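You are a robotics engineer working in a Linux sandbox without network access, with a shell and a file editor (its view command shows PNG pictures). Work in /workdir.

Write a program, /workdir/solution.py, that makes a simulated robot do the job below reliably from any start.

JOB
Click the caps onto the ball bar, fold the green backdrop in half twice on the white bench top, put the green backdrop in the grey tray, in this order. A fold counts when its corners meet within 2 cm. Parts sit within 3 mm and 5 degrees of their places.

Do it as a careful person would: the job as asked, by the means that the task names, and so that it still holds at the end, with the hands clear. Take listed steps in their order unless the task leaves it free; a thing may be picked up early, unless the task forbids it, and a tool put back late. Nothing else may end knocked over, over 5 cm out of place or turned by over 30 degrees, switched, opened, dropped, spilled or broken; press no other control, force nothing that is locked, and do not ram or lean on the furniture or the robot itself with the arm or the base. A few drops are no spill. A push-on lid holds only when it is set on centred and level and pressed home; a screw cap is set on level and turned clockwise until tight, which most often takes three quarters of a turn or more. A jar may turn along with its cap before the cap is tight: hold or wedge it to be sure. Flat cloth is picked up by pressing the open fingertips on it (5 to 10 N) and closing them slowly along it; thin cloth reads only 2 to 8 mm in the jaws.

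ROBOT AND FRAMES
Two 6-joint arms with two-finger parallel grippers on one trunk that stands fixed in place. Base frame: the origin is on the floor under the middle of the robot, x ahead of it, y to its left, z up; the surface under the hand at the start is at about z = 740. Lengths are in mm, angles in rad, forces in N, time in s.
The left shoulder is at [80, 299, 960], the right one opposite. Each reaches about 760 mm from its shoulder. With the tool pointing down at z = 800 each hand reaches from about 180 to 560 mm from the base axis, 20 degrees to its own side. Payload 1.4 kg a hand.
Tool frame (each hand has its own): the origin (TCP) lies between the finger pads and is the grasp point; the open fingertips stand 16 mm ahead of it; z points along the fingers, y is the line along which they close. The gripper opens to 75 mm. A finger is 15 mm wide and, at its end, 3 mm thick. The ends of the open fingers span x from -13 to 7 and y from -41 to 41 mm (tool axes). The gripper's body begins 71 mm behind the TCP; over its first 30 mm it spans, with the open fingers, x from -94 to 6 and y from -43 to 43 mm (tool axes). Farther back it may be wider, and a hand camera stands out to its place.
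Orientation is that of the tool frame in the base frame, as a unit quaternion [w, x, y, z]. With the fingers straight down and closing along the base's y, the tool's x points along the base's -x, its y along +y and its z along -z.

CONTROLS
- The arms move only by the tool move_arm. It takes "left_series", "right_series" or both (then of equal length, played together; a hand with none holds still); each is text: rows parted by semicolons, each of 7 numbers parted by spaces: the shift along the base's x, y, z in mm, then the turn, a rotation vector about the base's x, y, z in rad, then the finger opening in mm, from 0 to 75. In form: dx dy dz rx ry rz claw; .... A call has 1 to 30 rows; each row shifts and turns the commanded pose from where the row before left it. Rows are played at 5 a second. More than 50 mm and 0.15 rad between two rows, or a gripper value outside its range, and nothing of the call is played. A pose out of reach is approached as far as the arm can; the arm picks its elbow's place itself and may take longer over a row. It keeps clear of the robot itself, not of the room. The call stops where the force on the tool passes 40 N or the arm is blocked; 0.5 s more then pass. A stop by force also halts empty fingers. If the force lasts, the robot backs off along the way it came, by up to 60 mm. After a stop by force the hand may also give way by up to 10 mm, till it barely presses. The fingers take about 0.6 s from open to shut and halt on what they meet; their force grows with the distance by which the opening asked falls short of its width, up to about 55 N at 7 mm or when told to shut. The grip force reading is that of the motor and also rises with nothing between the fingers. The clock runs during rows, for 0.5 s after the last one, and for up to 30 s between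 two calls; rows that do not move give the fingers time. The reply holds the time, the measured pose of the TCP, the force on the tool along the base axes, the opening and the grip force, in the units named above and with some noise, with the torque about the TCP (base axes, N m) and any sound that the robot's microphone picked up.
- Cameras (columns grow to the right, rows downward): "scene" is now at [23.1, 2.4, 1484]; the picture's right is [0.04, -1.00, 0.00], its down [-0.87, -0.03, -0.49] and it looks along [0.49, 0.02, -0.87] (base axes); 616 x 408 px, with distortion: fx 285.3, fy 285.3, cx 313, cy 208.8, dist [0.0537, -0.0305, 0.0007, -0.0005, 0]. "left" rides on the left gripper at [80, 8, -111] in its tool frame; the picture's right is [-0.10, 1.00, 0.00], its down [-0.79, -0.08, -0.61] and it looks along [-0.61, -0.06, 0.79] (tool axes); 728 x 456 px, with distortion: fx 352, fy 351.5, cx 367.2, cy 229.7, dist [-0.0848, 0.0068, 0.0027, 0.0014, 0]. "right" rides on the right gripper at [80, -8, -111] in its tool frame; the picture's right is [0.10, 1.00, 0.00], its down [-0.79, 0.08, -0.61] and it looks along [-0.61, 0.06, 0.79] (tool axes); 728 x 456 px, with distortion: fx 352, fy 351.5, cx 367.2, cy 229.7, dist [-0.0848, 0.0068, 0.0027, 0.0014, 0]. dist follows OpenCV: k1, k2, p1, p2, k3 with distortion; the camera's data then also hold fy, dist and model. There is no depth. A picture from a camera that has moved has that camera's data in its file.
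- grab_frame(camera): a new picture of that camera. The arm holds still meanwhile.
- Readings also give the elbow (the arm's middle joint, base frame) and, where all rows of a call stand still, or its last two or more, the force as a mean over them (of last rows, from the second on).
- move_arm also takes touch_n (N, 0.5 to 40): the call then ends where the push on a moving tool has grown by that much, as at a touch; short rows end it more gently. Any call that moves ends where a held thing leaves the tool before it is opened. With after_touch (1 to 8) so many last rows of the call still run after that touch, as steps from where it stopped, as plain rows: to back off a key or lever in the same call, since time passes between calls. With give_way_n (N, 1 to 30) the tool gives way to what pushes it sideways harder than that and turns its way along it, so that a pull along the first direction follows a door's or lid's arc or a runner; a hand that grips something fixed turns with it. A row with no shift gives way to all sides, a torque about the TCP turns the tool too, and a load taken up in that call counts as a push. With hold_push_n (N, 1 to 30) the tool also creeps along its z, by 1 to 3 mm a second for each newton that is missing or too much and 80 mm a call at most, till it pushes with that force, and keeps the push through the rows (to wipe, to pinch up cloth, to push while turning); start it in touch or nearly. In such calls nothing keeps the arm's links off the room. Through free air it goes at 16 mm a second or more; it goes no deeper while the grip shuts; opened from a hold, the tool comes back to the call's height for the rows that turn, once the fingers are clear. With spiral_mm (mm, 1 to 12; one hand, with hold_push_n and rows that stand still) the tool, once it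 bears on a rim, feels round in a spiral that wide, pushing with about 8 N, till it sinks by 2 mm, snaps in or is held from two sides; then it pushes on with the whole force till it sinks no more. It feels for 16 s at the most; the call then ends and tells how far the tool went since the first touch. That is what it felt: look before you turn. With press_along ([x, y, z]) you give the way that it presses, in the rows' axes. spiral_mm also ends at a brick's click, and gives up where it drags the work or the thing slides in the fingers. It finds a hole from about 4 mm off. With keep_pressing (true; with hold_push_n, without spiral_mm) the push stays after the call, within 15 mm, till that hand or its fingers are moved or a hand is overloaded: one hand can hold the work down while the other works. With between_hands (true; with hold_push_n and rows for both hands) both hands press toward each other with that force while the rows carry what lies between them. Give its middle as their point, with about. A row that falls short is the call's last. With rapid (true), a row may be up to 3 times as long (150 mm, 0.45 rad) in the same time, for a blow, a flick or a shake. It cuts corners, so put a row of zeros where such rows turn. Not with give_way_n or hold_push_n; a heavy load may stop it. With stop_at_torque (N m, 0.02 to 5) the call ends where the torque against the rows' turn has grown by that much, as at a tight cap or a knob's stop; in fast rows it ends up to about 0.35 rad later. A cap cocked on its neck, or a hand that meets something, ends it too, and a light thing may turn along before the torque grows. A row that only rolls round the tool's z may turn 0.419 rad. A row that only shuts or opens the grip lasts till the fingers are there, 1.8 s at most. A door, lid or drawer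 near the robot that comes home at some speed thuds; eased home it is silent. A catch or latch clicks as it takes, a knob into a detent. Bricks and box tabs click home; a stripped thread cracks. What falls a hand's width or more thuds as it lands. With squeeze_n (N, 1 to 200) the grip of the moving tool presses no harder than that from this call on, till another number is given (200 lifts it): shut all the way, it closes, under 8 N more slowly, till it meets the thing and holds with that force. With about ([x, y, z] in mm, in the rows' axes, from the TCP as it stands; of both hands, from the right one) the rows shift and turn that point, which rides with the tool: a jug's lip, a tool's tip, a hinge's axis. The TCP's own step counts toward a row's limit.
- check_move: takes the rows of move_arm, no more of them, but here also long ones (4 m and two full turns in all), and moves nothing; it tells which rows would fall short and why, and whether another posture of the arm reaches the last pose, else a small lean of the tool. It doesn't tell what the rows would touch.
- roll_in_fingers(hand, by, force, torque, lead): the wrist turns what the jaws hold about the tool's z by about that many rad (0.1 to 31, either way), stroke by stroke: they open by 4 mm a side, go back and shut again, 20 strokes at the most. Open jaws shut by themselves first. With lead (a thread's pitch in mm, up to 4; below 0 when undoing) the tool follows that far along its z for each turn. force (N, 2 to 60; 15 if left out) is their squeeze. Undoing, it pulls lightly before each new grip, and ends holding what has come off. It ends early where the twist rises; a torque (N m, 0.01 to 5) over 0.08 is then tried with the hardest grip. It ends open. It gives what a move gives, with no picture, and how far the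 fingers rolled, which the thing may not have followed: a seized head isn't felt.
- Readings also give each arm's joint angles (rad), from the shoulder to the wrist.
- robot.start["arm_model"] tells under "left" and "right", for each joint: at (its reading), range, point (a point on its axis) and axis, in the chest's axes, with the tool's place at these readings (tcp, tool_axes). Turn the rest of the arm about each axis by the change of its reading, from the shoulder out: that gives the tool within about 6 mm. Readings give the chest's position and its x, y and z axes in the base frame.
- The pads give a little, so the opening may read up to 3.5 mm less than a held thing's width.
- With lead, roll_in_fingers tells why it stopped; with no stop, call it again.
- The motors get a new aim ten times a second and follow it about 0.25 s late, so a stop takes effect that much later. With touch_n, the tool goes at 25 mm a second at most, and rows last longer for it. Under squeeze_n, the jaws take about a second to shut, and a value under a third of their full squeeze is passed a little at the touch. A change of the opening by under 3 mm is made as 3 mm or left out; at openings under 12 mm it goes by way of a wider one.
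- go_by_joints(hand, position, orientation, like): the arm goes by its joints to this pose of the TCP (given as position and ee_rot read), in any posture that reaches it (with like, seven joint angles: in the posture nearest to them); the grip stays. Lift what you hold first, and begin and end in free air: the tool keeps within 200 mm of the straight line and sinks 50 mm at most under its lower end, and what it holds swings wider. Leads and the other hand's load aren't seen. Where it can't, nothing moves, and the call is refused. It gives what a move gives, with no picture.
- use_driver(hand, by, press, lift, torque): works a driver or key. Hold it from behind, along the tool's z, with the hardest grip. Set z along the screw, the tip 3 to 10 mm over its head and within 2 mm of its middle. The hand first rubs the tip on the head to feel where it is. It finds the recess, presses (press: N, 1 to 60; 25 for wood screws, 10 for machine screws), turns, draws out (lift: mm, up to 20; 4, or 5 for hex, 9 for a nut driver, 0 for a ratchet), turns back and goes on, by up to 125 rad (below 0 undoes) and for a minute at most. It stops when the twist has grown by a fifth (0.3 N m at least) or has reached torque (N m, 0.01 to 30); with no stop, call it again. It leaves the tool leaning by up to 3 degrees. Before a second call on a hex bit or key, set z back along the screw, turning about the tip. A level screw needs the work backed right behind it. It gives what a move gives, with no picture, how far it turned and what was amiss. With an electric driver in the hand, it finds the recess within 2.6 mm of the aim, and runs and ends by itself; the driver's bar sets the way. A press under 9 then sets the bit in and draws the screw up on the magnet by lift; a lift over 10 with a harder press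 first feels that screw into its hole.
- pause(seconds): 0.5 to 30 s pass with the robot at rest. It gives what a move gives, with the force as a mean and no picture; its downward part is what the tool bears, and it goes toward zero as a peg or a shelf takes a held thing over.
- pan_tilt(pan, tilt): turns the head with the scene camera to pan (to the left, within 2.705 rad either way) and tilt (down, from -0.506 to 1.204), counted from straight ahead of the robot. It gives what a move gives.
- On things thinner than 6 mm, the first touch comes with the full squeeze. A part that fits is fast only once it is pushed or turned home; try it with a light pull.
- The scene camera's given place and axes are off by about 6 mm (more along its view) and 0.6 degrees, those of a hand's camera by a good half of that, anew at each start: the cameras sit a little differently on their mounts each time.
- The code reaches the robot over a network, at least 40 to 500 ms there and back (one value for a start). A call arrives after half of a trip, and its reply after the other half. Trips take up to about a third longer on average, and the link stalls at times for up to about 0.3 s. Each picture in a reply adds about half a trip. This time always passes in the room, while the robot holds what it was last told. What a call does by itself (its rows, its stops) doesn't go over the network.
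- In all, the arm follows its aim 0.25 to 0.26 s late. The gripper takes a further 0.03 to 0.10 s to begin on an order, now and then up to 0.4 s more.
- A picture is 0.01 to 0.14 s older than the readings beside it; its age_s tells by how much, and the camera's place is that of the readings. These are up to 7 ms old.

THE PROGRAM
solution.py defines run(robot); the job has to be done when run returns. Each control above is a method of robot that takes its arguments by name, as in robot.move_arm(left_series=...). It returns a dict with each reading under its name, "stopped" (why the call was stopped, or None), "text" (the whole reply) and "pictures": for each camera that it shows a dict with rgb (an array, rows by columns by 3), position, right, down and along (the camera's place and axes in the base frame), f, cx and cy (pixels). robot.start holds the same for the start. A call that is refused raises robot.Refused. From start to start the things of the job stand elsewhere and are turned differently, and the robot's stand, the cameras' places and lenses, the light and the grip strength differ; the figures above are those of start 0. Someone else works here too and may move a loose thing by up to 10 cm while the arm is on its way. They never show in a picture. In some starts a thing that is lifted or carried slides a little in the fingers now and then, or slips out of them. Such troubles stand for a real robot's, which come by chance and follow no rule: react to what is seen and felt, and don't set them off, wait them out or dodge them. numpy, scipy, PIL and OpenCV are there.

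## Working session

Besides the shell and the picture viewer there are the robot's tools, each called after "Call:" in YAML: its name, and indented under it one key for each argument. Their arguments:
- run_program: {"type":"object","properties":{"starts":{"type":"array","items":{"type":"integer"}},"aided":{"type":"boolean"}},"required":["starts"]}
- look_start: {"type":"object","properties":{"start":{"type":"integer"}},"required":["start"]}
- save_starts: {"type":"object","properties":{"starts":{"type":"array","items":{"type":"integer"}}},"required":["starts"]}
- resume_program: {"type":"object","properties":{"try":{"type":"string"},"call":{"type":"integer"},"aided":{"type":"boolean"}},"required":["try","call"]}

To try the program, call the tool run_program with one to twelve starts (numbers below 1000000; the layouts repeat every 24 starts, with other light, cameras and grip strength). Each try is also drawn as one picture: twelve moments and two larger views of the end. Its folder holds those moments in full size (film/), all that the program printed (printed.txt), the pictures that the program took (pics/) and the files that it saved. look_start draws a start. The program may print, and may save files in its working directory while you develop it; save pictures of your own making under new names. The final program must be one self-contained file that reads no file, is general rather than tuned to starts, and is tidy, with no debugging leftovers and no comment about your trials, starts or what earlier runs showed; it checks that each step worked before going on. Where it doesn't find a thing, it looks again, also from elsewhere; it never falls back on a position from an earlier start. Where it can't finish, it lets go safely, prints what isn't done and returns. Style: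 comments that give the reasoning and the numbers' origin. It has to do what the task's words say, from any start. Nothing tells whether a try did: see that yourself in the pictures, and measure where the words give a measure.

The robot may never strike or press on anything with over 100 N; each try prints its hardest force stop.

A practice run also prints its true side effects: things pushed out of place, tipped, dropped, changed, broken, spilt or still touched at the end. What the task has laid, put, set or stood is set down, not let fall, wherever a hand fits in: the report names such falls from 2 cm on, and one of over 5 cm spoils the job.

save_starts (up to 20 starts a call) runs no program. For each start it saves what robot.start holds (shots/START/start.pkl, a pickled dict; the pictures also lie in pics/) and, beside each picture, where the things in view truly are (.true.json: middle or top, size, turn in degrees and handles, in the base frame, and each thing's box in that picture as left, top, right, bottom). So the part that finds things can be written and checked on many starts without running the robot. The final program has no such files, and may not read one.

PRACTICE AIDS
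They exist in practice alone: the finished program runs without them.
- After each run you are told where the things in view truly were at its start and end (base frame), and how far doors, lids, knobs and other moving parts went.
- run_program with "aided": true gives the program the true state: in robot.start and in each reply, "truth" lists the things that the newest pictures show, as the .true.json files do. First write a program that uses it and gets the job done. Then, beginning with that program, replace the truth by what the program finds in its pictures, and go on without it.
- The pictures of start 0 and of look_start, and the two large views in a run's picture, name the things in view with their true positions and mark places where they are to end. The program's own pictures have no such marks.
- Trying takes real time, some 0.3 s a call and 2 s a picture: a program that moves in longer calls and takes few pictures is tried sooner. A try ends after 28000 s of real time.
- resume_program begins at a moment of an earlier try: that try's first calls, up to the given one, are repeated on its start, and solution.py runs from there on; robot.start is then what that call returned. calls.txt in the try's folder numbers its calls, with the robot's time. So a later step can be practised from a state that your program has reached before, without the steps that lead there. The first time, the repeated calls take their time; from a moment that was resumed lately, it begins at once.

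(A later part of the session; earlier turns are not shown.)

```bash
cd /workdir && cat src/a_base.py src/c_motion.py
```

```text
import cv2
import numpy as np
from scipy.spatial.transform import Rotation

# --------------------------------------------------------------------------------------
# Geometry. Lengths are in mm, angles in rad, and a pose is a pair (position, 3x3 axes).
# --------------------------------------------------------------------------------------

BENCH_Z = 740.0
UP = np.array([0.0, 0.0, 1.0])
SIDE = {"left": 1.0, "right": -1.0}
DEG = np.pi / 180


class Failure(Exception):
    """A step of the job cannot be finished."""


def unit(v):
    v = np.asarray(v, float)
    return v / (np.linalg.norm(v, axis=-1, keepdims=True) + 1e-12)


def turn(rotvec):
    return Rotation.from_rotvec(rotvec).as_matrix()


def turn_between(start, end):
    """The rotation vector, in base axes, that takes the axes `start` to `end`."""
    return Rotation.from_matrix(end @ start.T).as_rotvec()


def turn_about(axis, angle):
    c, s = np.cos(angle), np.sin(angle)
    i, j = (axis + 1) % 3, (axis + 2) % 3
    m = np.eye(3)
    m[i, i], m[i, j], m[j, i], m[j, j] = c, -s, s, c
    return m


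def level(angle):
    """The horizontal unit vector with this heading."""
    return np.array([np.cos(angle), np.sin(angle), 0.0])


def heading(v):
    return np.arctan2(v[1], v[0])


def tool_axes(yaw=0.0, lean=0.0, side=0.0):
    """Fingers down and closing along y, then leaned to the left, leaned forward and yawed."""
    return turn_about(2, yaw) @ turn_about(1, -lean) @ turn_about(0, side) @ np.diag([-1.0, 1, -1])


def shifted(pose, step):
    return pose[0] + step, pose[1]


def blend(a, b, t):
    return a[0] + t * (b[0] - a[0]), turn(t * turn_between(a[1], b[1])) @ a[1]


def cylinder(centre, axis, radius, length, count=40):
    """Points on the two end circles of a cylinder."""
    u = unit(np.cross(axis, [0.31, 0.52, 0.8]))
    a = np.linspace(0, 2 * np.pi, count, endpoint=False)[:, None]
    ring = centre + radius * (np.cos(a) * u + np.sin(a) * np.cross(axis, u))
    return np.vstack([ring + axis * length / 2, ring - axis * length / 2])


def grid(*values):
    """All combinations of the values, one to a row."""
    return np.stack(np.meshgrid(*values, indexing="ij"), -1).reshape(-1, len(values)).astype(float)


def slopes(function, x, step):
    """A function's value at x and its Jacobian by forward differences."""
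    value = function(x)
    return value, np.array([(function(x + d) - value) / h for d, h in zip(np.diag(step), step)]).T


# --------------------------------------------------------------------------------------
# Kinematics. The link lengths and joint ranges are those of robot.start["arm_model"];
# its third, fixed joint is left out.
# --------------------------------------------------------------------------------------

UPPER_ARM = 264.0
FOREARM = np.array([245.0, 0.0, 60.0])
WRIST_LINK = 74.0
HAND_LINK = np.array([44.0, 0.0, 166.3])  # wrist centre to TCP, in tool axes
FLANGE_TO_TOOL = np.array([[0, 0, 1.0], [0, 1, 0], [-1, 0, 0]])
JOINT_LOW = np.array([-2.583, -1.536, 0.035, -1.536, 0.035, -2.059])
JOINT_HIGH = np.array([3.019, 2.059, 3.054, 1.536, 3.107, 2.059])
JOINT_MIDDLE = np.array([0.0, 0.4, 1.5, 1.1, 1.57, 0.0])


def arm_root(hand):
    return np.array([60.0, 300.0 * SIDE[hand], 960.0])


def arm_chain(hand, q):
    """A point on each joint's axis, the axes, and the tool's pose."""
    s = SIDE[hand]
    r = turn_about(2, -s * q[0])
    across = r[:, 1]
    shoulder = arm_root(hand) + 20 * r[:, 0]
    r = r @ turn_about(1, q[1])
    elbow = shoulder + UPPER_ARM * r[:, 2]
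    r = r @ turn_about(1, q[2] - np.pi / 2)
    pitch = elbow + r @ FOREARM
    r = r @ turn_about(1, q[3])
    wrist = pitch + WRIST_LINK * r[:, 0]
    tool = r @ turn_about(2, s * (q[4] - np.pi / 2)) @ turn_about(0, -s * q[5]) @ FLANGE_TO_TOOL
    points = np.array([arm_root(hand), shoulder, elbow, pitch, wrist, wrist])
    axes = np.array([-s * UP, across, across, across, s * r[:, 2], -s * tool[:, 2]])
    return points, axes, (wrist + tool @ HAND_LINK, tool)


def forward(hand, q):
    return arm_chain(hand, q)[2]


def inverse(hand, position, axes):
    """Elbow-up joint angles for one pose or many, and the reach left over (mm)."""
    s = SIDE[hand]
    w = position - axes @ HAND_LINK - arm_root(hand)
    azimuth = np.arctan2(w[..., 1], w[..., 0])
    c, n = np.cos(azimuth)[..., None], np.sin(azimuth)[..., None]
    outward = c * axes[..., 0, :] + n * axes[..., 1, :]
    sideways = c * axes[..., 1, :] - n * axes[..., 0, :]
    yaw = np.arcsin(np.clip(sideways[..., 2], -1, 1))
    roll = np.arctan2(sideways[..., 0], sideways[..., 1])
    pitch = np.pi / 2 + np.arctan2(-outward[..., 2], -axes[..., 2, 2])
    u = np.hypot(w[..., 0], w[..., 1]) - 20 - WRIST_LINK * np.cos(pitch)
    v = w[..., 2] + WRIST_LINK * np.sin(pitch)
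    a, b = UPPER_ARM, np.linalg.norm(FOREARM)
    bend = np.arccos(np.clip((u * u + v * v - a * a - b * b) / (2 * a * b), -1, 1))
    shoulder = np.arctan2(u, v) - np.arctan2(b * np.sin(bend), a + b * np.cos(bend))
    elbow = bend + np.arctan2(FOREARM[2], FOREARM[0])
    q = [-s * azimuth, shoulder, elbow, pitch - shoulder - elbow + np.pi / 2, np.pi / 2 + s * yaw, -s * roll]
    return np.stack(q, -1), a + b - np.hypot(u, v)


# --------------------------------------------------------------------------------------
# Motion
# --------------------------------------------------------------------------------------

# A joint stops this far short of its command (measured in slow sweeps), so every
# command leads the wanted angle by that much in the direction of travel.
FRICTION_BAND = np.array([0.42, 1.2, 1.15, 1.15, 1.1, 0.72]) * DEG
STIFFNESS = np.array([80, 80, 80, 10, 10, 10]) * 1000.0  # N mm/rad, from pressing on the bench
ROW_SHIFT, ROW_TURN = 48.0, 0.145  # just inside move_arm's limits for a row
OPEN = 75.0


class Stopped(Exception):
    """A move was cut short by force, or fell short of its pose."""


class Arm:
    """One arm's readings, and what it was last told."""

    def __init__(self, hand, calibration, reply):
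        self.hand, self.calibration = hand, calibration
        self.read(reply)
        self.goal = self.q  # the motor angles wanted
        self.lead = np.zeros(6)  # the command's lead over them
        self.told = forward(hand, self.q)  # move_arm's rows count from this pose
        self.adrift = False  # True while `told` is only a guess
        self.opening = OPEN

    def read(self, reply):
        self.q = np.delete(np.array(reply[self.hand + "_joint angles"], float), 2)
        self.width = float(reply[self.hand + "_grip_width"])
        self.force = np.array(reply[self.hand + "_wrist_force"], float)

    @property
    def pull(self):
        """For each joint, from -1 to 1, which way its motor pulls."""
        return np.clip((self.goal + self.lead - self.q) / (0.65 * FRICTION_BAND), -1, 1)

    @property
    def pose(self):
        """Where the tool truly is."""
        return self.calibration.tool_pose(self.hand, self.q, self.pull)

    @property
    def target(self):
        """Where the tool is meant to be."""
        return self.calibration.tool_pose(self.hand, self.goal, np.clip(self.lead / FRICTION_BAND, -1, 1))

    def angles(self, pose):
        return self.calibration.motor_angles(self.hand, pose)[0]

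    def give(self, force):
        """How far the commands must lead the joints for the tool to push with this force."""
        points, axes, (tip, _) = arm_chain(self.hand, self.goal)
        return np.cross(axes, tip - points) @ force / STIFFNESS

    def rows_to(self, command, opening):
        """The rows that take the commanded pose to these joint angles."""
        pose = forward(self.hand, command)
        shift, spin = pose[0] - self.told[0], turn_between(self.told[1], pose[1])
        self.told, self.opening = pose, opening
        return np.r_[shift, spin, opening]

    def step_to(self, q, opening, extra=0.0):
        """The row for one step of a path; `extra` is added to the command, to push."""
        self.lead = np.clip(self.lead + 8 * (q - self.goal), -FRICTION_BAND, FRICTION_BAND)
        self.goal = q
        return self.rows_to(q + self.lead + extra, opening)


class Rig:
    """Moves the arms in true coordinates and takes calibrated pictures."""

    def __init__(self, robot):
        self.robot = robot
        self.calibration = Calibration()
        self.arms = {hand: Arm(hand, self.calibration, robot.start) for hand in SIDE}
        self.reply = robot.start

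    def note(self, reply):
        self.reply = reply
        for arm in self.arms.values():
            arm.read(reply)
        return reply

    def play(self, rows, **options):
        """Plays {hand: rows} together, splitting rows that are too long for move_arm."""
        count = max(len(series) for series in rows.values())
        table = np.array([list(series) + [np.r_[np.zeros(6), series[-1][6]]] * (count - len(series))
                          for series in rows.values()])
        size = np.maximum(np.linalg.norm(table[..., :3], axis=2) / ROW_SHIFT,
                          np.linalg.norm(table[..., 3:6], axis=2) / ROW_TURN)
        parts = np.maximum(np.ceil(size.max(0)), 1).astype(int)
        table[..., :6] /= parts[:, None]
        table = np.repeat(table, parts, axis=1)
        for first in range(0, table.shape[1], 30):
            series = {hand + "_series": "; ".join(" ".join(f"{v:.5f}" for v in row) for row in part[first:first + 30])
                      for hand, part in zip(rows, table)}
            self.note(self.robot.move_arm(**series, **options))
            if self.reply["stopped"] or "out of reach" in self.reply["text"]:
                # The robot has changed the commanded pose to about where the arm got to.
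                for arm in (self.arms[hand] for hand in rows):
                    arm.lead = arm.lead * ("now the measured one" not in self.reply["text"])
                    arm.goal, arm.told, arm.adrift = arm.q, forward(arm.hand, arm.q + arm.lead), True
                raise Stopped(self.reply["stopped"] or "a pose was out of reach")

    def anchor(self, hand):
        """Makes the commanded pose known again; go_by_joints is the one absolute command."""
        arm = self.arms[hand]
        if arm.adrift:
            position, axes = forward(hand, arm.q)
            try:
                reply = self.robot.go_by_joints(
                    hand=hand, position=position.tolist(), like=np.insert(arm.q, 2, 0).tolist(),
                    orientation=np.roll(Rotation.from_matrix(axes).as_quat(), 1).tolist())
            except self.robot.Refused:
                return
            arm.goal, arm.lead, arm.told, arm.adrift = arm.q, np.zeros(6), (position, axes), bool(reply["stopped"])
            self.note(reply)

    def follow(self, paths, opening=None, **options):
        """Follows {hand: motor angles for each row}."""
        self.play({hand: [self.arms[hand].step_to(q, self.arms[hand].opening if opening is None else opening)
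                          for q in path] for hand, path in paths.items()}, **options)

    def line_path(self, hand, poses, step, start=None):
        """Motor angles along straight lines through these poses, `step` mm to a row."""
        arm, path = self.arms[hand], []
        here = arm.target if start is None else start
        for pose in poses:
            size = max(np.linalg.norm(pose[0] - here[0]), 300 * np.linalg.norm(turn_between(here[1], pose[1])))
            count = int(size / step) + 1
            path += [arm.angles(blend(here, pose, (k + 1) / count)) for k in range(count)]
            here = pose
        return path

    def line(self, hand, *poses, step=25.0, opening=None, **options):
        path = self.line_path(hand, poses, step)
        self.follow({hand: path + path[-1:]}, opening, **options)

    def joint_path(self, start, end):
        count = int(np.max(np.abs(end - start) / [0.07, 0.08, 0.08, 0.1, 0.12, 0.12])) + 1
        return list(np.linspace(start, end, count + 1)[1:])

    def swing(self, goals, opening=None):
        """Moves in joint space to {hand: motor angles}."""
        for hand in goals:
            self.anchor(hand)
        self.follow({hand: self.joint_path(self.arms[hand].goal, q) + [q] for hand, q in goals.items()}, opening)

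    def settle(self, hand, pose=None, within=0.8, tries=4):
        """Trims each joint's command until the tool is at the pose. Gives the miss in mm."""
        arm = self.arms[hand]
        pose = arm.target if pose is None else pose
        for attempt in range(tries + 1):
            now = arm.pose
            miss = max(np.linalg.norm(pose[0] - now[0]), 80 * np.linalg.norm(turn_between(now[1], pose[1])))
            if miss < within or attempt == tries:
                return miss
            goal = self.calibration.motor_angles(hand, pose, arm.pull)[0]
            error, held = goal - arm.q, arm.goal + arm.lead - arm.q
            # A joint that has to go on is pulled that much harder; one that has to
            # go back must first cross its friction band.
            onward = error * held > 0.6 * FRICTION_BAND * np.abs(error)
            lead = np.where(onward, held, 0.9 * FRICTION_BAND * np.sign(error))
            lead = np.where(np.abs(error) < 0.06 * DEG, held - error, lead)
            arm.goal, arm.lead = goal, np.clip(lead, -1.8 * FRICTION_BAND, 1.8 * FRICTION_BAND)
            self.play({hand: [arm.rows_to(arm.goal + arm.lead, arm.opening), np.r_[np.zeros(6), arm.opening]]})

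    def grip(self, openings, rows=3, **options):
        for hand, opening in openings.items():
            self.arms[hand].opening = opening
        self.play({hand: [np.r_[np.zeros(6), opening]] * rows for hand, opening in openings.items()}, **options)

    def as_view(self, camera, picture):
        view = View(camera, picture)
        if camera in SIDE:
            arm = self.arms[camera]
            offset, facing = nominal_mount(camera)
            axes = view.read_pose[1] @ facing.T  # the camera's data have more digits than the readings
            view.q, view.pull = inverse(camera, view.read_pose[0] - axes @ offset, axes)[0], arm.pull
            view.hidden = view.cover(gripper_parts(arm.width), self.calibration.mount[camera], 4)
        view.pose = self.calibration.camera_pose(view)
        return view

    def look(self, camera):
        reply = self.robot.grab_frame(camera=camera)
        view = self.as_view(camera, reply["pictures"][camera])
        view.truth = reply.get("truth")  #DEV
        return view
```

```bash
cd /workdir && cat src/b_vision.py
```

```text
# --------------------------------------------------------------------------------------
# Pictures
# --------------------------------------------------------------------------------------

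# Straight pieces of the open left gripper's outline, clockwise as its camera sees them:
# start and end in tool axes, triangulated from pictures of the open and shut fingers.
# The right gripper is its mirror image.
FINGER_OUTLINE = np.array([
    [-38.6, -60.5, -60.6, 6.3, -60.2, -60.9], [7.2, -60.4, -51.3, 7.1, -44.5, -13.1],
    [7.2, -43.1, -8.6, 7.0, -39.4, 13.4], [6.7, -38.9, 15.4, 6.6, -37.0, 14.6],
    [-9.7, -38.4, 17.1, -54.5, -40.1, -38.1], [0.1, -19.1, -68.7, 0.1, 0.9, -68.7],
    [7.1, 7.9, -62.1, 6.2, 25.2, -61.6], [-38.8, 38.0, -29.1, -2.3, 35.8, 10.3],
    [6.8, 37.4, 14.6, 7.1, 38.8, 14.7], [7.1, 39.5, 12.6, 7.1, 43.4, -8.7],
    [7.2, 44.3, -12.9, 7.4, 58.3, -46.6], [6.9, 59.6, -51.2, 6.7, 59.8, -65.5],
    [3.6, 61.2, -67.4, -33.0, 61.1, -67.4]]).reshape(-1, 2, 3)
# A finger is a tapering plate. For some z: the x of its back edge and its thickness.
# Its front edge is at x = 7 throughout.
FINGER_SECTIONS = [(16, -7, 3), (6, -17, 4.5), (-6, -28, 6), (-20, -41, 10), (-32, -53, 15),
                   (-42, -66, 19), (-52, -94, 24), (-70, -94, 24)]
BLUR_SHRINK = 0.5  # px by which glare from the white bench eats into a dark or red outline


def gripper_parts(opening):
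    """Convex pieces, in tool axes, that cover what a hand camera sees of its own gripper."""
    parts = [grid((-60, 6), (-62, 62), (-68, -100))]
    for s in (1, -1):
        for pair in ((0, 2), (2, 5), (5, 7)):
            sections = [FINGER_SECTIONS[i] for i in pair]
            parts.append(np.vstack([grid((max(x, -66), 7.5), s * (opening / 2 + np.array([0, t])), [z])
                                    for z, x, t in sections]))
        parts.append(grid((-30, 7), s * (opening / 2 + np.array([-36, 25])), (-61, -76)))
    return parts


def grown(mask, pixels):
    disc = cv2.getStructuringElement(cv2.MORPH_ELLIPSE, (2 * pixels + 1,) * 2)
    return cv2.dilate(mask.astype(np.uint8), disc) > 0


class View:
    """One picture with its lens model and the best estimate of the camera's pose."""

    def __init__(self, camera, picture):
        self.camera = camera
        self.rgb = np.asarray(picture["rgb"])
        self.focal = np.array([picture["f"], picture.get("fy", picture["f"])], float)
        self.centre = np.array([picture["cx"], picture["cy"]], float)
        self.dist = np.array(picture.get("dist", np.zeros(5)), float)
        u, _, v = np.linalg.svd(np.array([picture[k] for k in ("right", "down", "along")], float).T)
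        self.read_pose = (np.array(picture["position"], float), u @ v)
        self.pose = self.read_pose
        self.hidden = np.zeros(self.rgb.shape[:2], bool)
        r, g, b = cv2.split(cv2.GaussianBlur(self.rgb.astype(np.float32) / 255, (0, 0), 0.8))
        # Each field is high inside the kind of thing it is named for.
        self.field = {"red": r - np.maximum(g, b), "green": g - np.maximum(r, b),
                      "dark": -np.maximum(r, np.maximum(g, b)), "white": np.minimum(r, np.minimum(g, b))}
        # Ratios do not change with the light; the 0.1 keeps grain in black things out.
        self.red = self.field["red"] > 0.3 * (r + 0.1)
        self.green = self.field["green"] > 0.14 * (g + 0.1)

    def flat(self, points, pose=None):
        """Undistorted image coordinates (x / z, y / z) of points in space."""
        position, axes = self.pose if pose is None else pose
        local = (points - position) @ axes
        return local[..., :2] / np.maximum(local[..., 2:], 1.0)

    def distort(self, flat):
        k1, k2, p1, p2, k3 = self.dist
        x, y = np.moveaxis(flat, -1, 0)
        r = np.minimum(x * x + y * y, 2.0)  # the polynomial folds back outside the picture
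        gain = 1 + r * (k1 + r * (k2 + r * k3))
        skew = np.minimum(1, 2.0 / (x * x + y * y + 1e-9))
        bent = np.stack([x * gain + skew * (2 * p1 * x * y + p2 * (3 * x * x + y * y)),
                         y * gain + skew * (2 * p2 * x * y + p1 * (x * x + 3 * y * y))], -1)
        return np.clip(bent * self.focal + self.centre, -5000, 5000)

    def pixels(self, points, pose=None):
        return self.distort(self.flat(points, pose))

    def on_plane(self, pixels, z):
        """Where the rays through these pixels meet the level z."""
        pixels = np.asarray(pixels, float)
        flat = (pixels - self.centre) / self.focal
        for _ in range(8):
            flat = flat + (pixels - self.distort(flat)) / self.focal
        ray = np.concatenate([flat, np.ones_like(flat[..., :1])], -1) @ self.pose[1].T
        return self.pose[0] + ray * (z - self.pose[0][2]) / np.minimum(ray[..., 2:], -0.02)

    @staticmethod
    def sample(image, pixels, outside):
        """The image's values at the nearest pixels."""
        x, y = np.moveaxis(np.rint(pixels).astype(int), -1, 0)
        inside = (x >= 0) & (y >= 0) & (x < image.shape[1]) & (y < image.shape[0])
        return np.where(inside, image[y * inside, x * inside], outside)

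    def sees(self, points):
        return ~self.sample(self.hidden, self.pixels(points), True)

    def cover(self, bodies, pose=None, grow=0):
        """The mask of the pixels that these convex bodies (clouds of points) cover."""
        mask = np.zeros(self.hidden.shape, np.uint8)
        for body in bodies:
            rim = self.outline(body, pose, gap=6, whole=True)[1]
            if len(rim):
                cv2.fillPoly(mask, [np.rint(rim).astype(np.int32)], 1)
        return grown(mask, grow)

    def outline(self, body, pose=None, gap=4, whole=False):
        """Points along a convex body's silhouette, with their pixels and outward normals."""
        pose = self.pose if pose is None else pose
        depth = (body - pose[0]) @ pose[1][:, 2]
        body, depth = body[depth > 10], depth[depth > 10]
        if len(body) < 3:
            return np.zeros((0, 3)), np.zeros((0, 2)), np.zeros((0, 2))
        flat = self.flat(body, pose)
        hull = cv2.convexHull(flat.astype(np.float32), returnPoints=False)[:, 0]
        a, b = hull, np.roll(hull, -1)
        run = np.r_[0, np.cumsum(np.linalg.norm(flat[b] - flat[a], axis=1))]
        spots = np.linspace(0, run[-1], int(min(run[-1] * self.focal[0] / gap, 500)) + 8, endpoint=False)
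        if whole:
            spots = np.union1d(spots, run[:-1])
        k = np.clip(np.searchsorted(run, spots, "right") - 1, 0, len(a) - 1)
        a, b, t = a[k], b[k], (spots - run[k]) / (run[k + 1] - run[k] + 1e-12)
        t = t * depth[a] / (t * depth[a] + (1 - t) * depth[b])
        points = body[a] + t[:, None] * (body[b] - body[a])
        here = self.flat(points, pose)
        pixels = self.distort(here)
        tangent = unit(self.distort(here + 1e-3 * unit(flat[b] - flat[a])) - pixels)
        return points, pixels, tangent[:, ::-1] * [1, -1]

    def find_edges(self, kind, pixels, normals, reach, hidden):
        """The steepest fall of a field along each normal: its pixel, and the fall over 2 px."""
        if not len(pixels):
            return pixels, np.zeros(0)
        steps = np.arange(-reach - 1.5, reach + 1.6, 0.5)
        spots = (pixels[:, None] + steps[:, None] * normals[:, None]).astype(np.float32)
        profile = cv2.remap(self.field[kind], spots[..., 0], spots[..., 1], cv2.INTER_LINEAR,
                            borderMode=cv2.BORDER_REPLICATE)
        blind = self.sample(hidden, spots, True)
        fall = np.where(blind[:, :-4] | blind[:, 4:], 0, profile[:, :-4] - profile[:, 4:])
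        k, rows = fall[:, 1:-1].argmax(1) + 1, np.arange(len(fall))
        before, peak, after = fall[rows, k - 1], fall[rows, k], fall[rows, k + 1]
        is_peak = (np.minimum(before, after) > 0) & (peak >= np.maximum(before, after))
        offset = steps[k + 2] + is_peak * 0.25 * (before - after) / np.minimum(before - 2 * peak + after, -1e-6)
        return pixels + offset[:, None] * normals, peak * is_peak


def robust_step(misfit, x, prior, step, scale, noise=1.5):
    """Gauss-Newton steps on pixel misfits with Cauchy weights, with a zero-mean prior on x.

    `prior` is an information matrix. Neighbouring edge points err together, hence a noise
    of 1.5 px although each is found to 0.3 px. Gives x, its information and the misfits.
    """
    for _ in range(3):
        r, jacobian = slopes(misfit, x, step)
        weighted = jacobian.T / (1 + (r / scale) ** 2) / noise ** 2
        information = weighted @ jacobian + prior
        x = x - np.linalg.solve(information, weighted @ r + prior @ x)
    return x, information, misfit(x)


def nudged(pose, x):
    """A pose shifted by x[:3] and turned by x[3:6], both along its parent's axes."""
    return pose[0] + x[:3], turn(x[3:6]) @ pose[1]


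POSE_STEP = np.array([0.1] * 3 + [3e-4] * 3)


def nominal_mount(hand):
    """A hand camera's pose in tool axes as the robot reports it."""
    s = SIDE[hand]
    along = unit([-0.6094, -0.0597 * s, 0.7906])
    right = unit(np.cross([-0.7869, -0.0771 * s, -0.6123], along))
    return np.array([80.5, 7.7 * s, -110.8]), np.c_[right, np.cross(along, right), along]


def fit_mount(view):
    """The camera's true pose in tool axes, from the outline of the fully open fingers."""
    s, nominal = SIDE[view.camera], nominal_mount(view.camera)
    ends = FINGER_OUTLINE * [1, s, 1]
    counts = np.clip(np.linalg.norm(ends[:, 1] - ends[:, 0], axis=1) / 4, 3, 14).astype(int)
    points = np.vstack([np.linspace(a, b, n) for (a, b), n in zip(ends, counts)])
    pixels = view.pixels(points, nominal)
    ahead = view.pixels(points + 0.01 * np.repeat(ends[:, 1] - ends[:, 0], counts, 0), nominal)
    normals = s * unit(ahead - pixels)[:, ::-1] * [1, -1]
    # The mount is some mm off, up to 30 px on the fingers: search before fitting.
    shifts = grid(*[np.arange(-9, 9.1, 1.0)] * 3)
    trial = view.pixels(points - shifts[:, None], nominal)
    contrast = sum(w * view.sample(view.field["dark"], trial - w * 4 * normals, -0.5) for w in (1, -1))
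    x = np.r_[shifts[np.clip(contrast, -0.25, 0.25).sum(1).argmax()], 0, 0, 0]
    prior = np.diag(1 / np.array([2.5] * 3 + [0.3 * DEG] * 3) ** 2)
    for reach in (6, 4, 2, 2):
        found, strength = view.find_edges("dark", view.pixels(points, nudged(nominal, x)), normals, reach,
                                          np.zeros_like(view.hidden))

        def misfit(y):
            return (((view.pixels(points, nudged(nominal, y)) - found) * normals).sum(1) + 0.65)[strength > 0.06]

        x, _, r = robust_step(misfit, x, prior, POSE_STEP, reach / 3, noise=0.7)
    return nudged(nominal, x), np.sum(np.abs(r) < 1) / len(points)


# --------------------------------------------------------------------------------------
# The ball bar and the caps, with sizes measured in calibrated pictures
# --------------------------------------------------------------------------------------

BAR_LENGTH, BAR_WIDTH, BAR_TOP = 260.0, 44.0, BENCH_Z + 17.5
BALL_SPOTS, BALL_RADIUS, BALL_Z = (-105.0, -35.0, 35.0, 105.0), 15.0, BENCH_Z + 46.5
COLLAR_RADIUS, COLLAR_TOP = 16.0, BENCH_Z + 24.0  # the bright disc at the foot of each stem
CAP_RADIUS, CAP_LENGTH = 19.0, 50.0
SEATED_Z = BAR_TOP + CAP_LENGTH / 2


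def bar_points(bar, local):
    """Points given along the bar, across it and by height, for a bar pose (x, y, heading)."""
    return np.asarray(local, float) @ turn_about(2, bar[2]).T + [bar[0], bar[1], 0]


def cap_body(centre, axis):
    """A cap's silhouette shape; both of its ends have a small bevel."""
    return np.vstack([cylinder(centre, axis, CAP_RADIUS, CAP_LENGTH - 2.5),
                      cylinder(centre, axis, CAP_RADIUS - 1.2, CAP_LENGTH - 0.5)])


def bar_bodies(bar, eye, capped):
    """(kind, points) for the convex parts of the bar that a camera at `eye` can see."""
    slab = np.vstack([grid((-a, a), (-b, b), (BENCH_Z, BAR_TOP))
                      for a, b in ((BAR_LENGTH / 2, BAR_WIDTH / 2 - 2), (BAR_LENGTH / 2 - 2, BAR_WIDTH / 2))])
    bodies = [("dark", bar_points(bar, slab))]
    for k, along in enumerate(BALL_SPOTS):
        ball, collar, seat = bar_points(bar, [[along, 0, z] for z in (BALL_Z, COLLAR_TOP - 3, SEATED_Z)])
        if k in capped:
            bodies.append(("red", cap_body(seat, UP)))
            continue
        sight = ball - eye
        near = BALL_RADIUS ** 2 / (sight @ sight)
        bodies.append(("white", cylinder(ball - near * sight, unit(sight), BALL_RADIUS * np.sqrt(1 - near), 0)))
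        bodies.append(("collar", cylinder(collar, UP, COLLAR_RADIUS, 6)))
    return bodies


def search_bar(view, poses):
    """How well each bar pose fits: dark between the balls, bright balls, bright bench around."""
    dark = [[x, y, BAR_TOP] for x in (-126, -70, 0, 70, 126) for y in (-15, 15)]
    dark += [[x, y, BAR_TOP - 4] for x in (-105, -35, 35, 105) for y in (-20, 20)]
    around = [[x, y, BENCH_Z + 8] for x in (-110, -70, 0, 70, 110) for y in (-38, 38)]
    around += [[x, y, BENCH_Z + 8] for x in (-146, 146) for y in (-12, 12)]
    c, s = np.cos(poses[:, 2:]), np.sin(poses[:, 2:])
    value = -view.field["dark"] / np.percentile(-view.field["dark"], 80)
    brightness = np.where(view.red, 1, np.clip((value - 0.35) / 0.35, 0, 1))
    brightness = np.where(view.hidden, 0.5, brightness)
    score = 0
    for local, sign in ((dark, -1), (around, 1), ([[x, 0, BALL_Z] for x in BALL_SPOTS], 1)):
        x, y, z = np.array(local, float).T
        points = np.stack([poses[:, :1] + c * x - s * y, poses[:, 1:2] + s * x + c * y, 0 * c + z], -1)
        score = score + sign * (2 * view.sample(brightness, view.pixels(points), 0.5) - 1).mean(1) / 3
    return score


# --------------------------------------------------------------------------------------
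# The cloth
# --------------------------------------------------------------------------------------

CLOTH_Z = BENCH_Z + 1.0


def raised(points, z=CLOTH_Z):
    points = np.asarray(points, float)[..., :2]
    return np.concatenate([points, np.full_like(points[..., :1], z)], -1)


def fit_line(points, scale):
    """A robust line through 2D points: a point on it, its direction and the share that fits."""
    middle, along = np.median(points, 0), unit(np.median(points[len(points) // 2:], 0) - np.median(points[:len(points) // 2], 0))
    for width in (3 * scale, scale, scale):
        weight = 1 / (1 + ((points - middle) @ [-along[1], along[0]] / width) ** 2)
        middle = weight @ points / weight.sum()
        along = np.linalg.svd((points - middle) * np.sqrt(weight)[:, None], full_matrices=False)[2][0]
    return middle, along, np.mean(np.abs((points - middle) @ [-along[1], along[0]]) < scale)


def find_corner(view, corners, k, doubt, z=CLOTH_Z, span=70.0):
    """Where corner k of a flat green polygon shows, from its two edges; None if it does not."""
    corners = raised(corners, z)
    corner, ways = corners[k], [unit(corners[(k + d) % 4] - corners[k]) for d in (1, -1)]
    pixel_size = np.linalg.norm(corner - view.pose[0]) / view.focal[0]
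    for reach in (np.clip(doubt / pixel_size, 3, 40), 3):
        lines = []
        for way, other in (ways, ways[::-1]):
            points = corner + np.linspace(max(6, 2.5 * pixel_size), span, 20)[:, None] * way
            pixels = view.pixels(points)
            normals = unit(view.pixels(points + way) - pixels)[:, ::-1] * [1, -1]
            normals *= -np.sign(((view.pixels(points + other) - pixels) * normals).sum(1))[:, None]
            found, strength = view.find_edges("green", pixels, normals, reach, view.hidden)
            good = (strength > 0.035) & view.sample(view.green, found - 3 * normals, False) \
                & (view.sample(view.field["white"], found + 3 * normals, 0) > 0.3)  # bench, not arm, beyond it
            if good.sum() < 9 or not good[:8].any():
                return None
            middle, along, share = fit_line(view.on_plane(found[good], z)[:, :2], 0.4 + 0.5 * pixel_size)
            if (share < 0.7 and reach == 3) or abs(along @ way[:2]) < 0.95:
                return None
            lines.append((middle, along * np.sign(along @ way[:2])))
        (a, u), (b, v) = lines
        corner, ways = raised(a + u * np.linalg.solve(np.c_[u, -v], b - a)[0], z), [raised(u, 0), raised(v, 0)]
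    return corner


# --------------------------------------------------------------------------------------
# Self-calibration
# --------------------------------------------------------------------------------------

class Calibration:
    """A Kalman filter over the errors of the readings and the places of fixed landmarks.

    A joint's true angle is its reading plus an offset (up to 4 degrees), a share of its
    travel, and play that depends on which way the motor pulls. Each picture of the bar, or
    of the cloth's corners, measures the camera's true pose and so corrects these.
    """

    ARM_SPREAD = np.r_[[2.5 * DEG] * 6, [0.6 * DEG] * 6, [0.08 * DEG] * 6, 1.0, 1.0, 2.0]
    USUAL_PLAY = np.array([-0.2, -0.09, -0.02, -0.1, -0.1, -0.07]) * DEG
    INDEX = {"left": np.arange(21), "right": np.arange(21, 42), "scene": np.arange(42, 48),
             "bar": np.arange(48, 51), "cloth": np.arange(51, 59)}
    VIEW_SPREAD = np.array([0.5] * 3 + [0.15 * DEG] * 3)  # what the model leaves unexplained

    def __init__(self):
        spread = np.r_[self.ARM_SPREAD, self.ARM_SPREAD, [5.0] * 3, [0.6 * DEG] * 3, np.ones(11)]
        self.x = np.zeros(len(spread))
        self.cov = np.diag(spread ** 2)
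        self.mount = {hand: nominal_mount(hand) for hand in SIDE}

    @property
    def bar(self):
        return self.x[self.INDEX["bar"]]

    @property
    def cloth(self):
        return self.x[self.INDEX["cloth"]].reshape(4, 2)

    def set_landmark(self, name, value, spread):
        i = self.INDEX[name]
        self.x[i] = np.ravel(value)
        self.cov[i, :] = self.cov[:, i] = 0
        self.cov[i, i] = np.square(spread)

    def joint_error(self, hand, q, pull, x=None):
        e = (self.x if x is None else x)[self.INDEX[hand]]
        return e[:6] + e[6:12] * (q - JOINT_MIDDLE) + (e[12:18] + self.USUAL_PLAY) * pull

    def tool_pose(self, hand, q, pull, x=None):
        position, axes = forward(hand, q + self.joint_error(hand, q, pull, x))
        return position + axes @ (self.x if x is None else x)[self.INDEX[hand][18:]], axes

    def motor_angles(self, hand, pose, pull=0.0):
        """The readings at which the tool truly has this pose, and the reach left over."""
        q, spare = inverse(hand, pose[0] - pose[1] @ self.x[self.INDEX[hand][18:]], pose[1])
        return q - self.joint_error(hand, q - self.joint_error(hand, q, pull), pull), spare

    def camera_pose(self, view, x=None):
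        if view.camera == "scene":
            e = (self.x if x is None else x)[self.INDEX["scene"]]
            position, axes = view.read_pose
            return position + axes @ e[:3], axes @ turn(e[3:])
        position, axes = self.tool_pose(view.camera, view.q, view.pull, x)
        offset, facing = self.mount[view.camera]
        return position + axes @ offset, axes @ facing

    def local_problem(self, view, landmark):
        """The view's unknowns are its camera's pose and one landmark: their slopes and spread."""
        pose = self.camera_pose(view)
        used = np.r_[self.INDEX[view.camera], self.INDEX[landmark]]

        def local(values):
            x = self.x.copy()
            x[used] = values
            position, axes = self.camera_pose(view, x)
            return np.r_[position, turn_between(pose[1], axes), x[self.INDEX[landmark]]]

        link = np.zeros((6 + len(self.INDEX[landmark]), len(self.x)))
        link[:, used] = slopes(local, self.x[used], np.full(len(used), 1e-4))[1]
        spread = link @ self.cov @ link.T
        spread[:6, :6] += np.diag(self.VIEW_SPREAD ** 2)
        return pose, link, np.linalg.inv(spread)

    def absorb(self, link, prior, step, information):
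        """Carries the solution of a view's local problem over to the whole state."""
        gain = self.cov @ link.T @ prior
        self.x = self.x + gain @ step
        self.cov = self.cov - gain @ (np.linalg.inv(prior) - np.linalg.inv(information)) @ gain.T
        self.cov = (self.cov + self.cov.T) / 2

    def see_bar(self, view, capped=(), unsure=()):
        """Fits the bar's outlines in a view and learns from them. True if they fitted.

        `capped` are the balls with a seated cap; what stands at those in `unsure` is ignored.
        """
        pose, link, prior = self.local_problem(view, "bar")
        bar = self.bar
        ignored = view.hidden | view.cover([cylinder(bar_points(bar, [BALL_SPOTS[k], 0, BALL_Z + 5]), UP, 27, 70)
                                            for k in unsure], pose)
        not_red = ignored | grown(view.red, 2)

        def edges(x, reach):
            camera, place = nudged(pose, x), bar + x[6:]
            bodies = bar_bodies(place, camera[0], capped)
            covers = [view.cover([body], camera, 2) for _, body in bodies]
            ranges = [np.linalg.norm(body.mean(0) - camera[0]) for _, body in bodies]
            rows = []
            for i, (kind, body) in enumerate(bodies):
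                if kind == "collar":
                    continue
                points, pixels, normals = view.outline(body, camera)
                keep = ~view.sample(ignored if kind == "red" else not_red, pixels, True)
                for j, (other, _) in enumerate(bodies):
                    if j not in (0, i) and (i == 0 or other == "collar" or ranges[j] < ranges[i]):
                        keep &= ~view.sample(covers[j], pixels, False)
                if kind == "white":  # a ball stands out only against the dark bar
                    keep &= view.sample(covers[0], pixels + 5 * normals, False)
                points, pixels, normals = points[keep], pixels[keep], normals[keep]
                found, strength = view.find_edges(kind, pixels, normals, reach, ignored if kind == "red" else not_red)
                local = (points - [place[0], place[1], 0]) @ turn_about(2, place[2])
                rows.append(np.c_[local, found, normals, strength, np.full(len(found), BLUR_SHRINK * (kind != "white")),
                                  np.full(len(found), kind == "red")])
            return np.vstack(rows)

        # Start from the picture shift, within what is still uncertain, that meets most edges.
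        rows = edges(np.zeros(9), 1)
        if len(rows) < 30:
            return False
        spread = np.linalg.inv(prior)
        middle = rows[:, :3].mean(0)
        _, move = slopes(lambda x: view.pixels(bar_points(bar + x[6:], middle), nudged(pose, x)), np.zeros(9),
                         np.r_[POSE_STEP, 0.1, 0.1, 3e-4])
        doubt = move @ spread @ move.T
        span = np.clip(3 * np.sqrt(np.diag(doubt)), 4, 70)
        shifts = grid(*[np.arange(-s, s + 1, 2.0) for s in span])
        spots = view.pixels(bar_points(bar, rows[:, :3]), pose) + shifts[:, None]
        sign = np.where(rows[:, 8] > 0, 1, -1)
        fall = 0
        for side in (1, -1):
            probe = spots - 3.5 * side * rows[:, 5:7]
            value = np.where(rows[:, 9] > 0, view.sample(view.field["red"], probe, np.nan),
                             sign * view.sample(view.field["dark"], probe, np.nan))
            fall = fall + side * np.where(view.sample(view.hidden, probe, True), np.nan, value)
        best = shifts[np.clip(np.nan_to_num(fall), -0.3, 0.3).sum(1).argmax()]
        x = spread @ move.T @ np.linalg.solve(doubt + np.eye(2), best)

        for reach in (9, 6, 4, 2, 2):
            rows = edges(x, reach)
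            expected, rows = len(rows), rows[rows[:, 7] > 0.08]
            if len(rows) < 25:
                return False

            def misfit(y):
                gap = view.pixels(bar_points(bar + y[6:], rows[:, :3]), nudged(pose, y)) - rows[:, 3:5]
                return (gap * rows[:, 5:7]).sum(1) - rows[:, 8]

            x, information, r = robust_step(misfit, x, prior, np.r_[POSE_STEP, 0.1, 0.1, 3e-4], reach / 3)
        view.bar_fit = (np.sum(np.abs(r) < 1.2) / expected, x @ prior @ x, expected)  #DEV
        if np.sum(np.abs(r) < 1.2) < 0.6 * expected or x @ prior @ x > 80:
            return False
        self.absorb(link, prior, x, information)
        view.pose = nudged(pose, x)
        return True

    def see_cloth(self, view):
        """Learns from the corners of the cloth while it lies open. Gives how many were used."""
        pose, link, prior = self.local_problem(view, "cloth")
        view.pose, corners, step = pose, self.cloth, np.r_[POSE_STEP, np.full(8, 0.1)]
        spread, seen = np.linalg.inv(prior), {}

        def pixels(x):
            return view.pixels(raised(corners + x[6:].reshape(4, 2)), nudged(pose, x))

        move = slopes(lambda x: pixels(x).ravel(), np.zeros(14), step)[1].reshape(4, 2, -1)
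        sizes = np.linalg.norm(raised(corners) - pose[0], axis=1) / view.focal[0]
        for k in range(4):
            doubt = 3 * np.sqrt(np.trace(move[k] @ spread @ move[k].T)) * sizes[k]
            found = find_corner(view, corners, k, doubt + 3)
            if found is not None:
                seen[k] = view.pixels(found)
        if not seen:
            return 0
        keys = list(seen)
        noise = np.hypot(0.5, 0.7 / sizes[keys])[:, None]  # px; the cloth's own corner is good to 0.7 mm

        def misfit(x):
            return ((pixels(x)[keys] - list(seen.values())) / noise).ravel()

        x, information, r = robust_step(misfit, np.zeros(14), prior, step, np.inf, noise=1.0)
        view.cloth_fit = (len(keys), x @ prior @ x + r @ r)  #DEV
        if x @ prior @ x + r @ r > 12 + 5 * len(keys):
            return 0
        self.absorb(link, prior, x, information)
        view.pose = nudged(pose, x)
        return len(keys)
```

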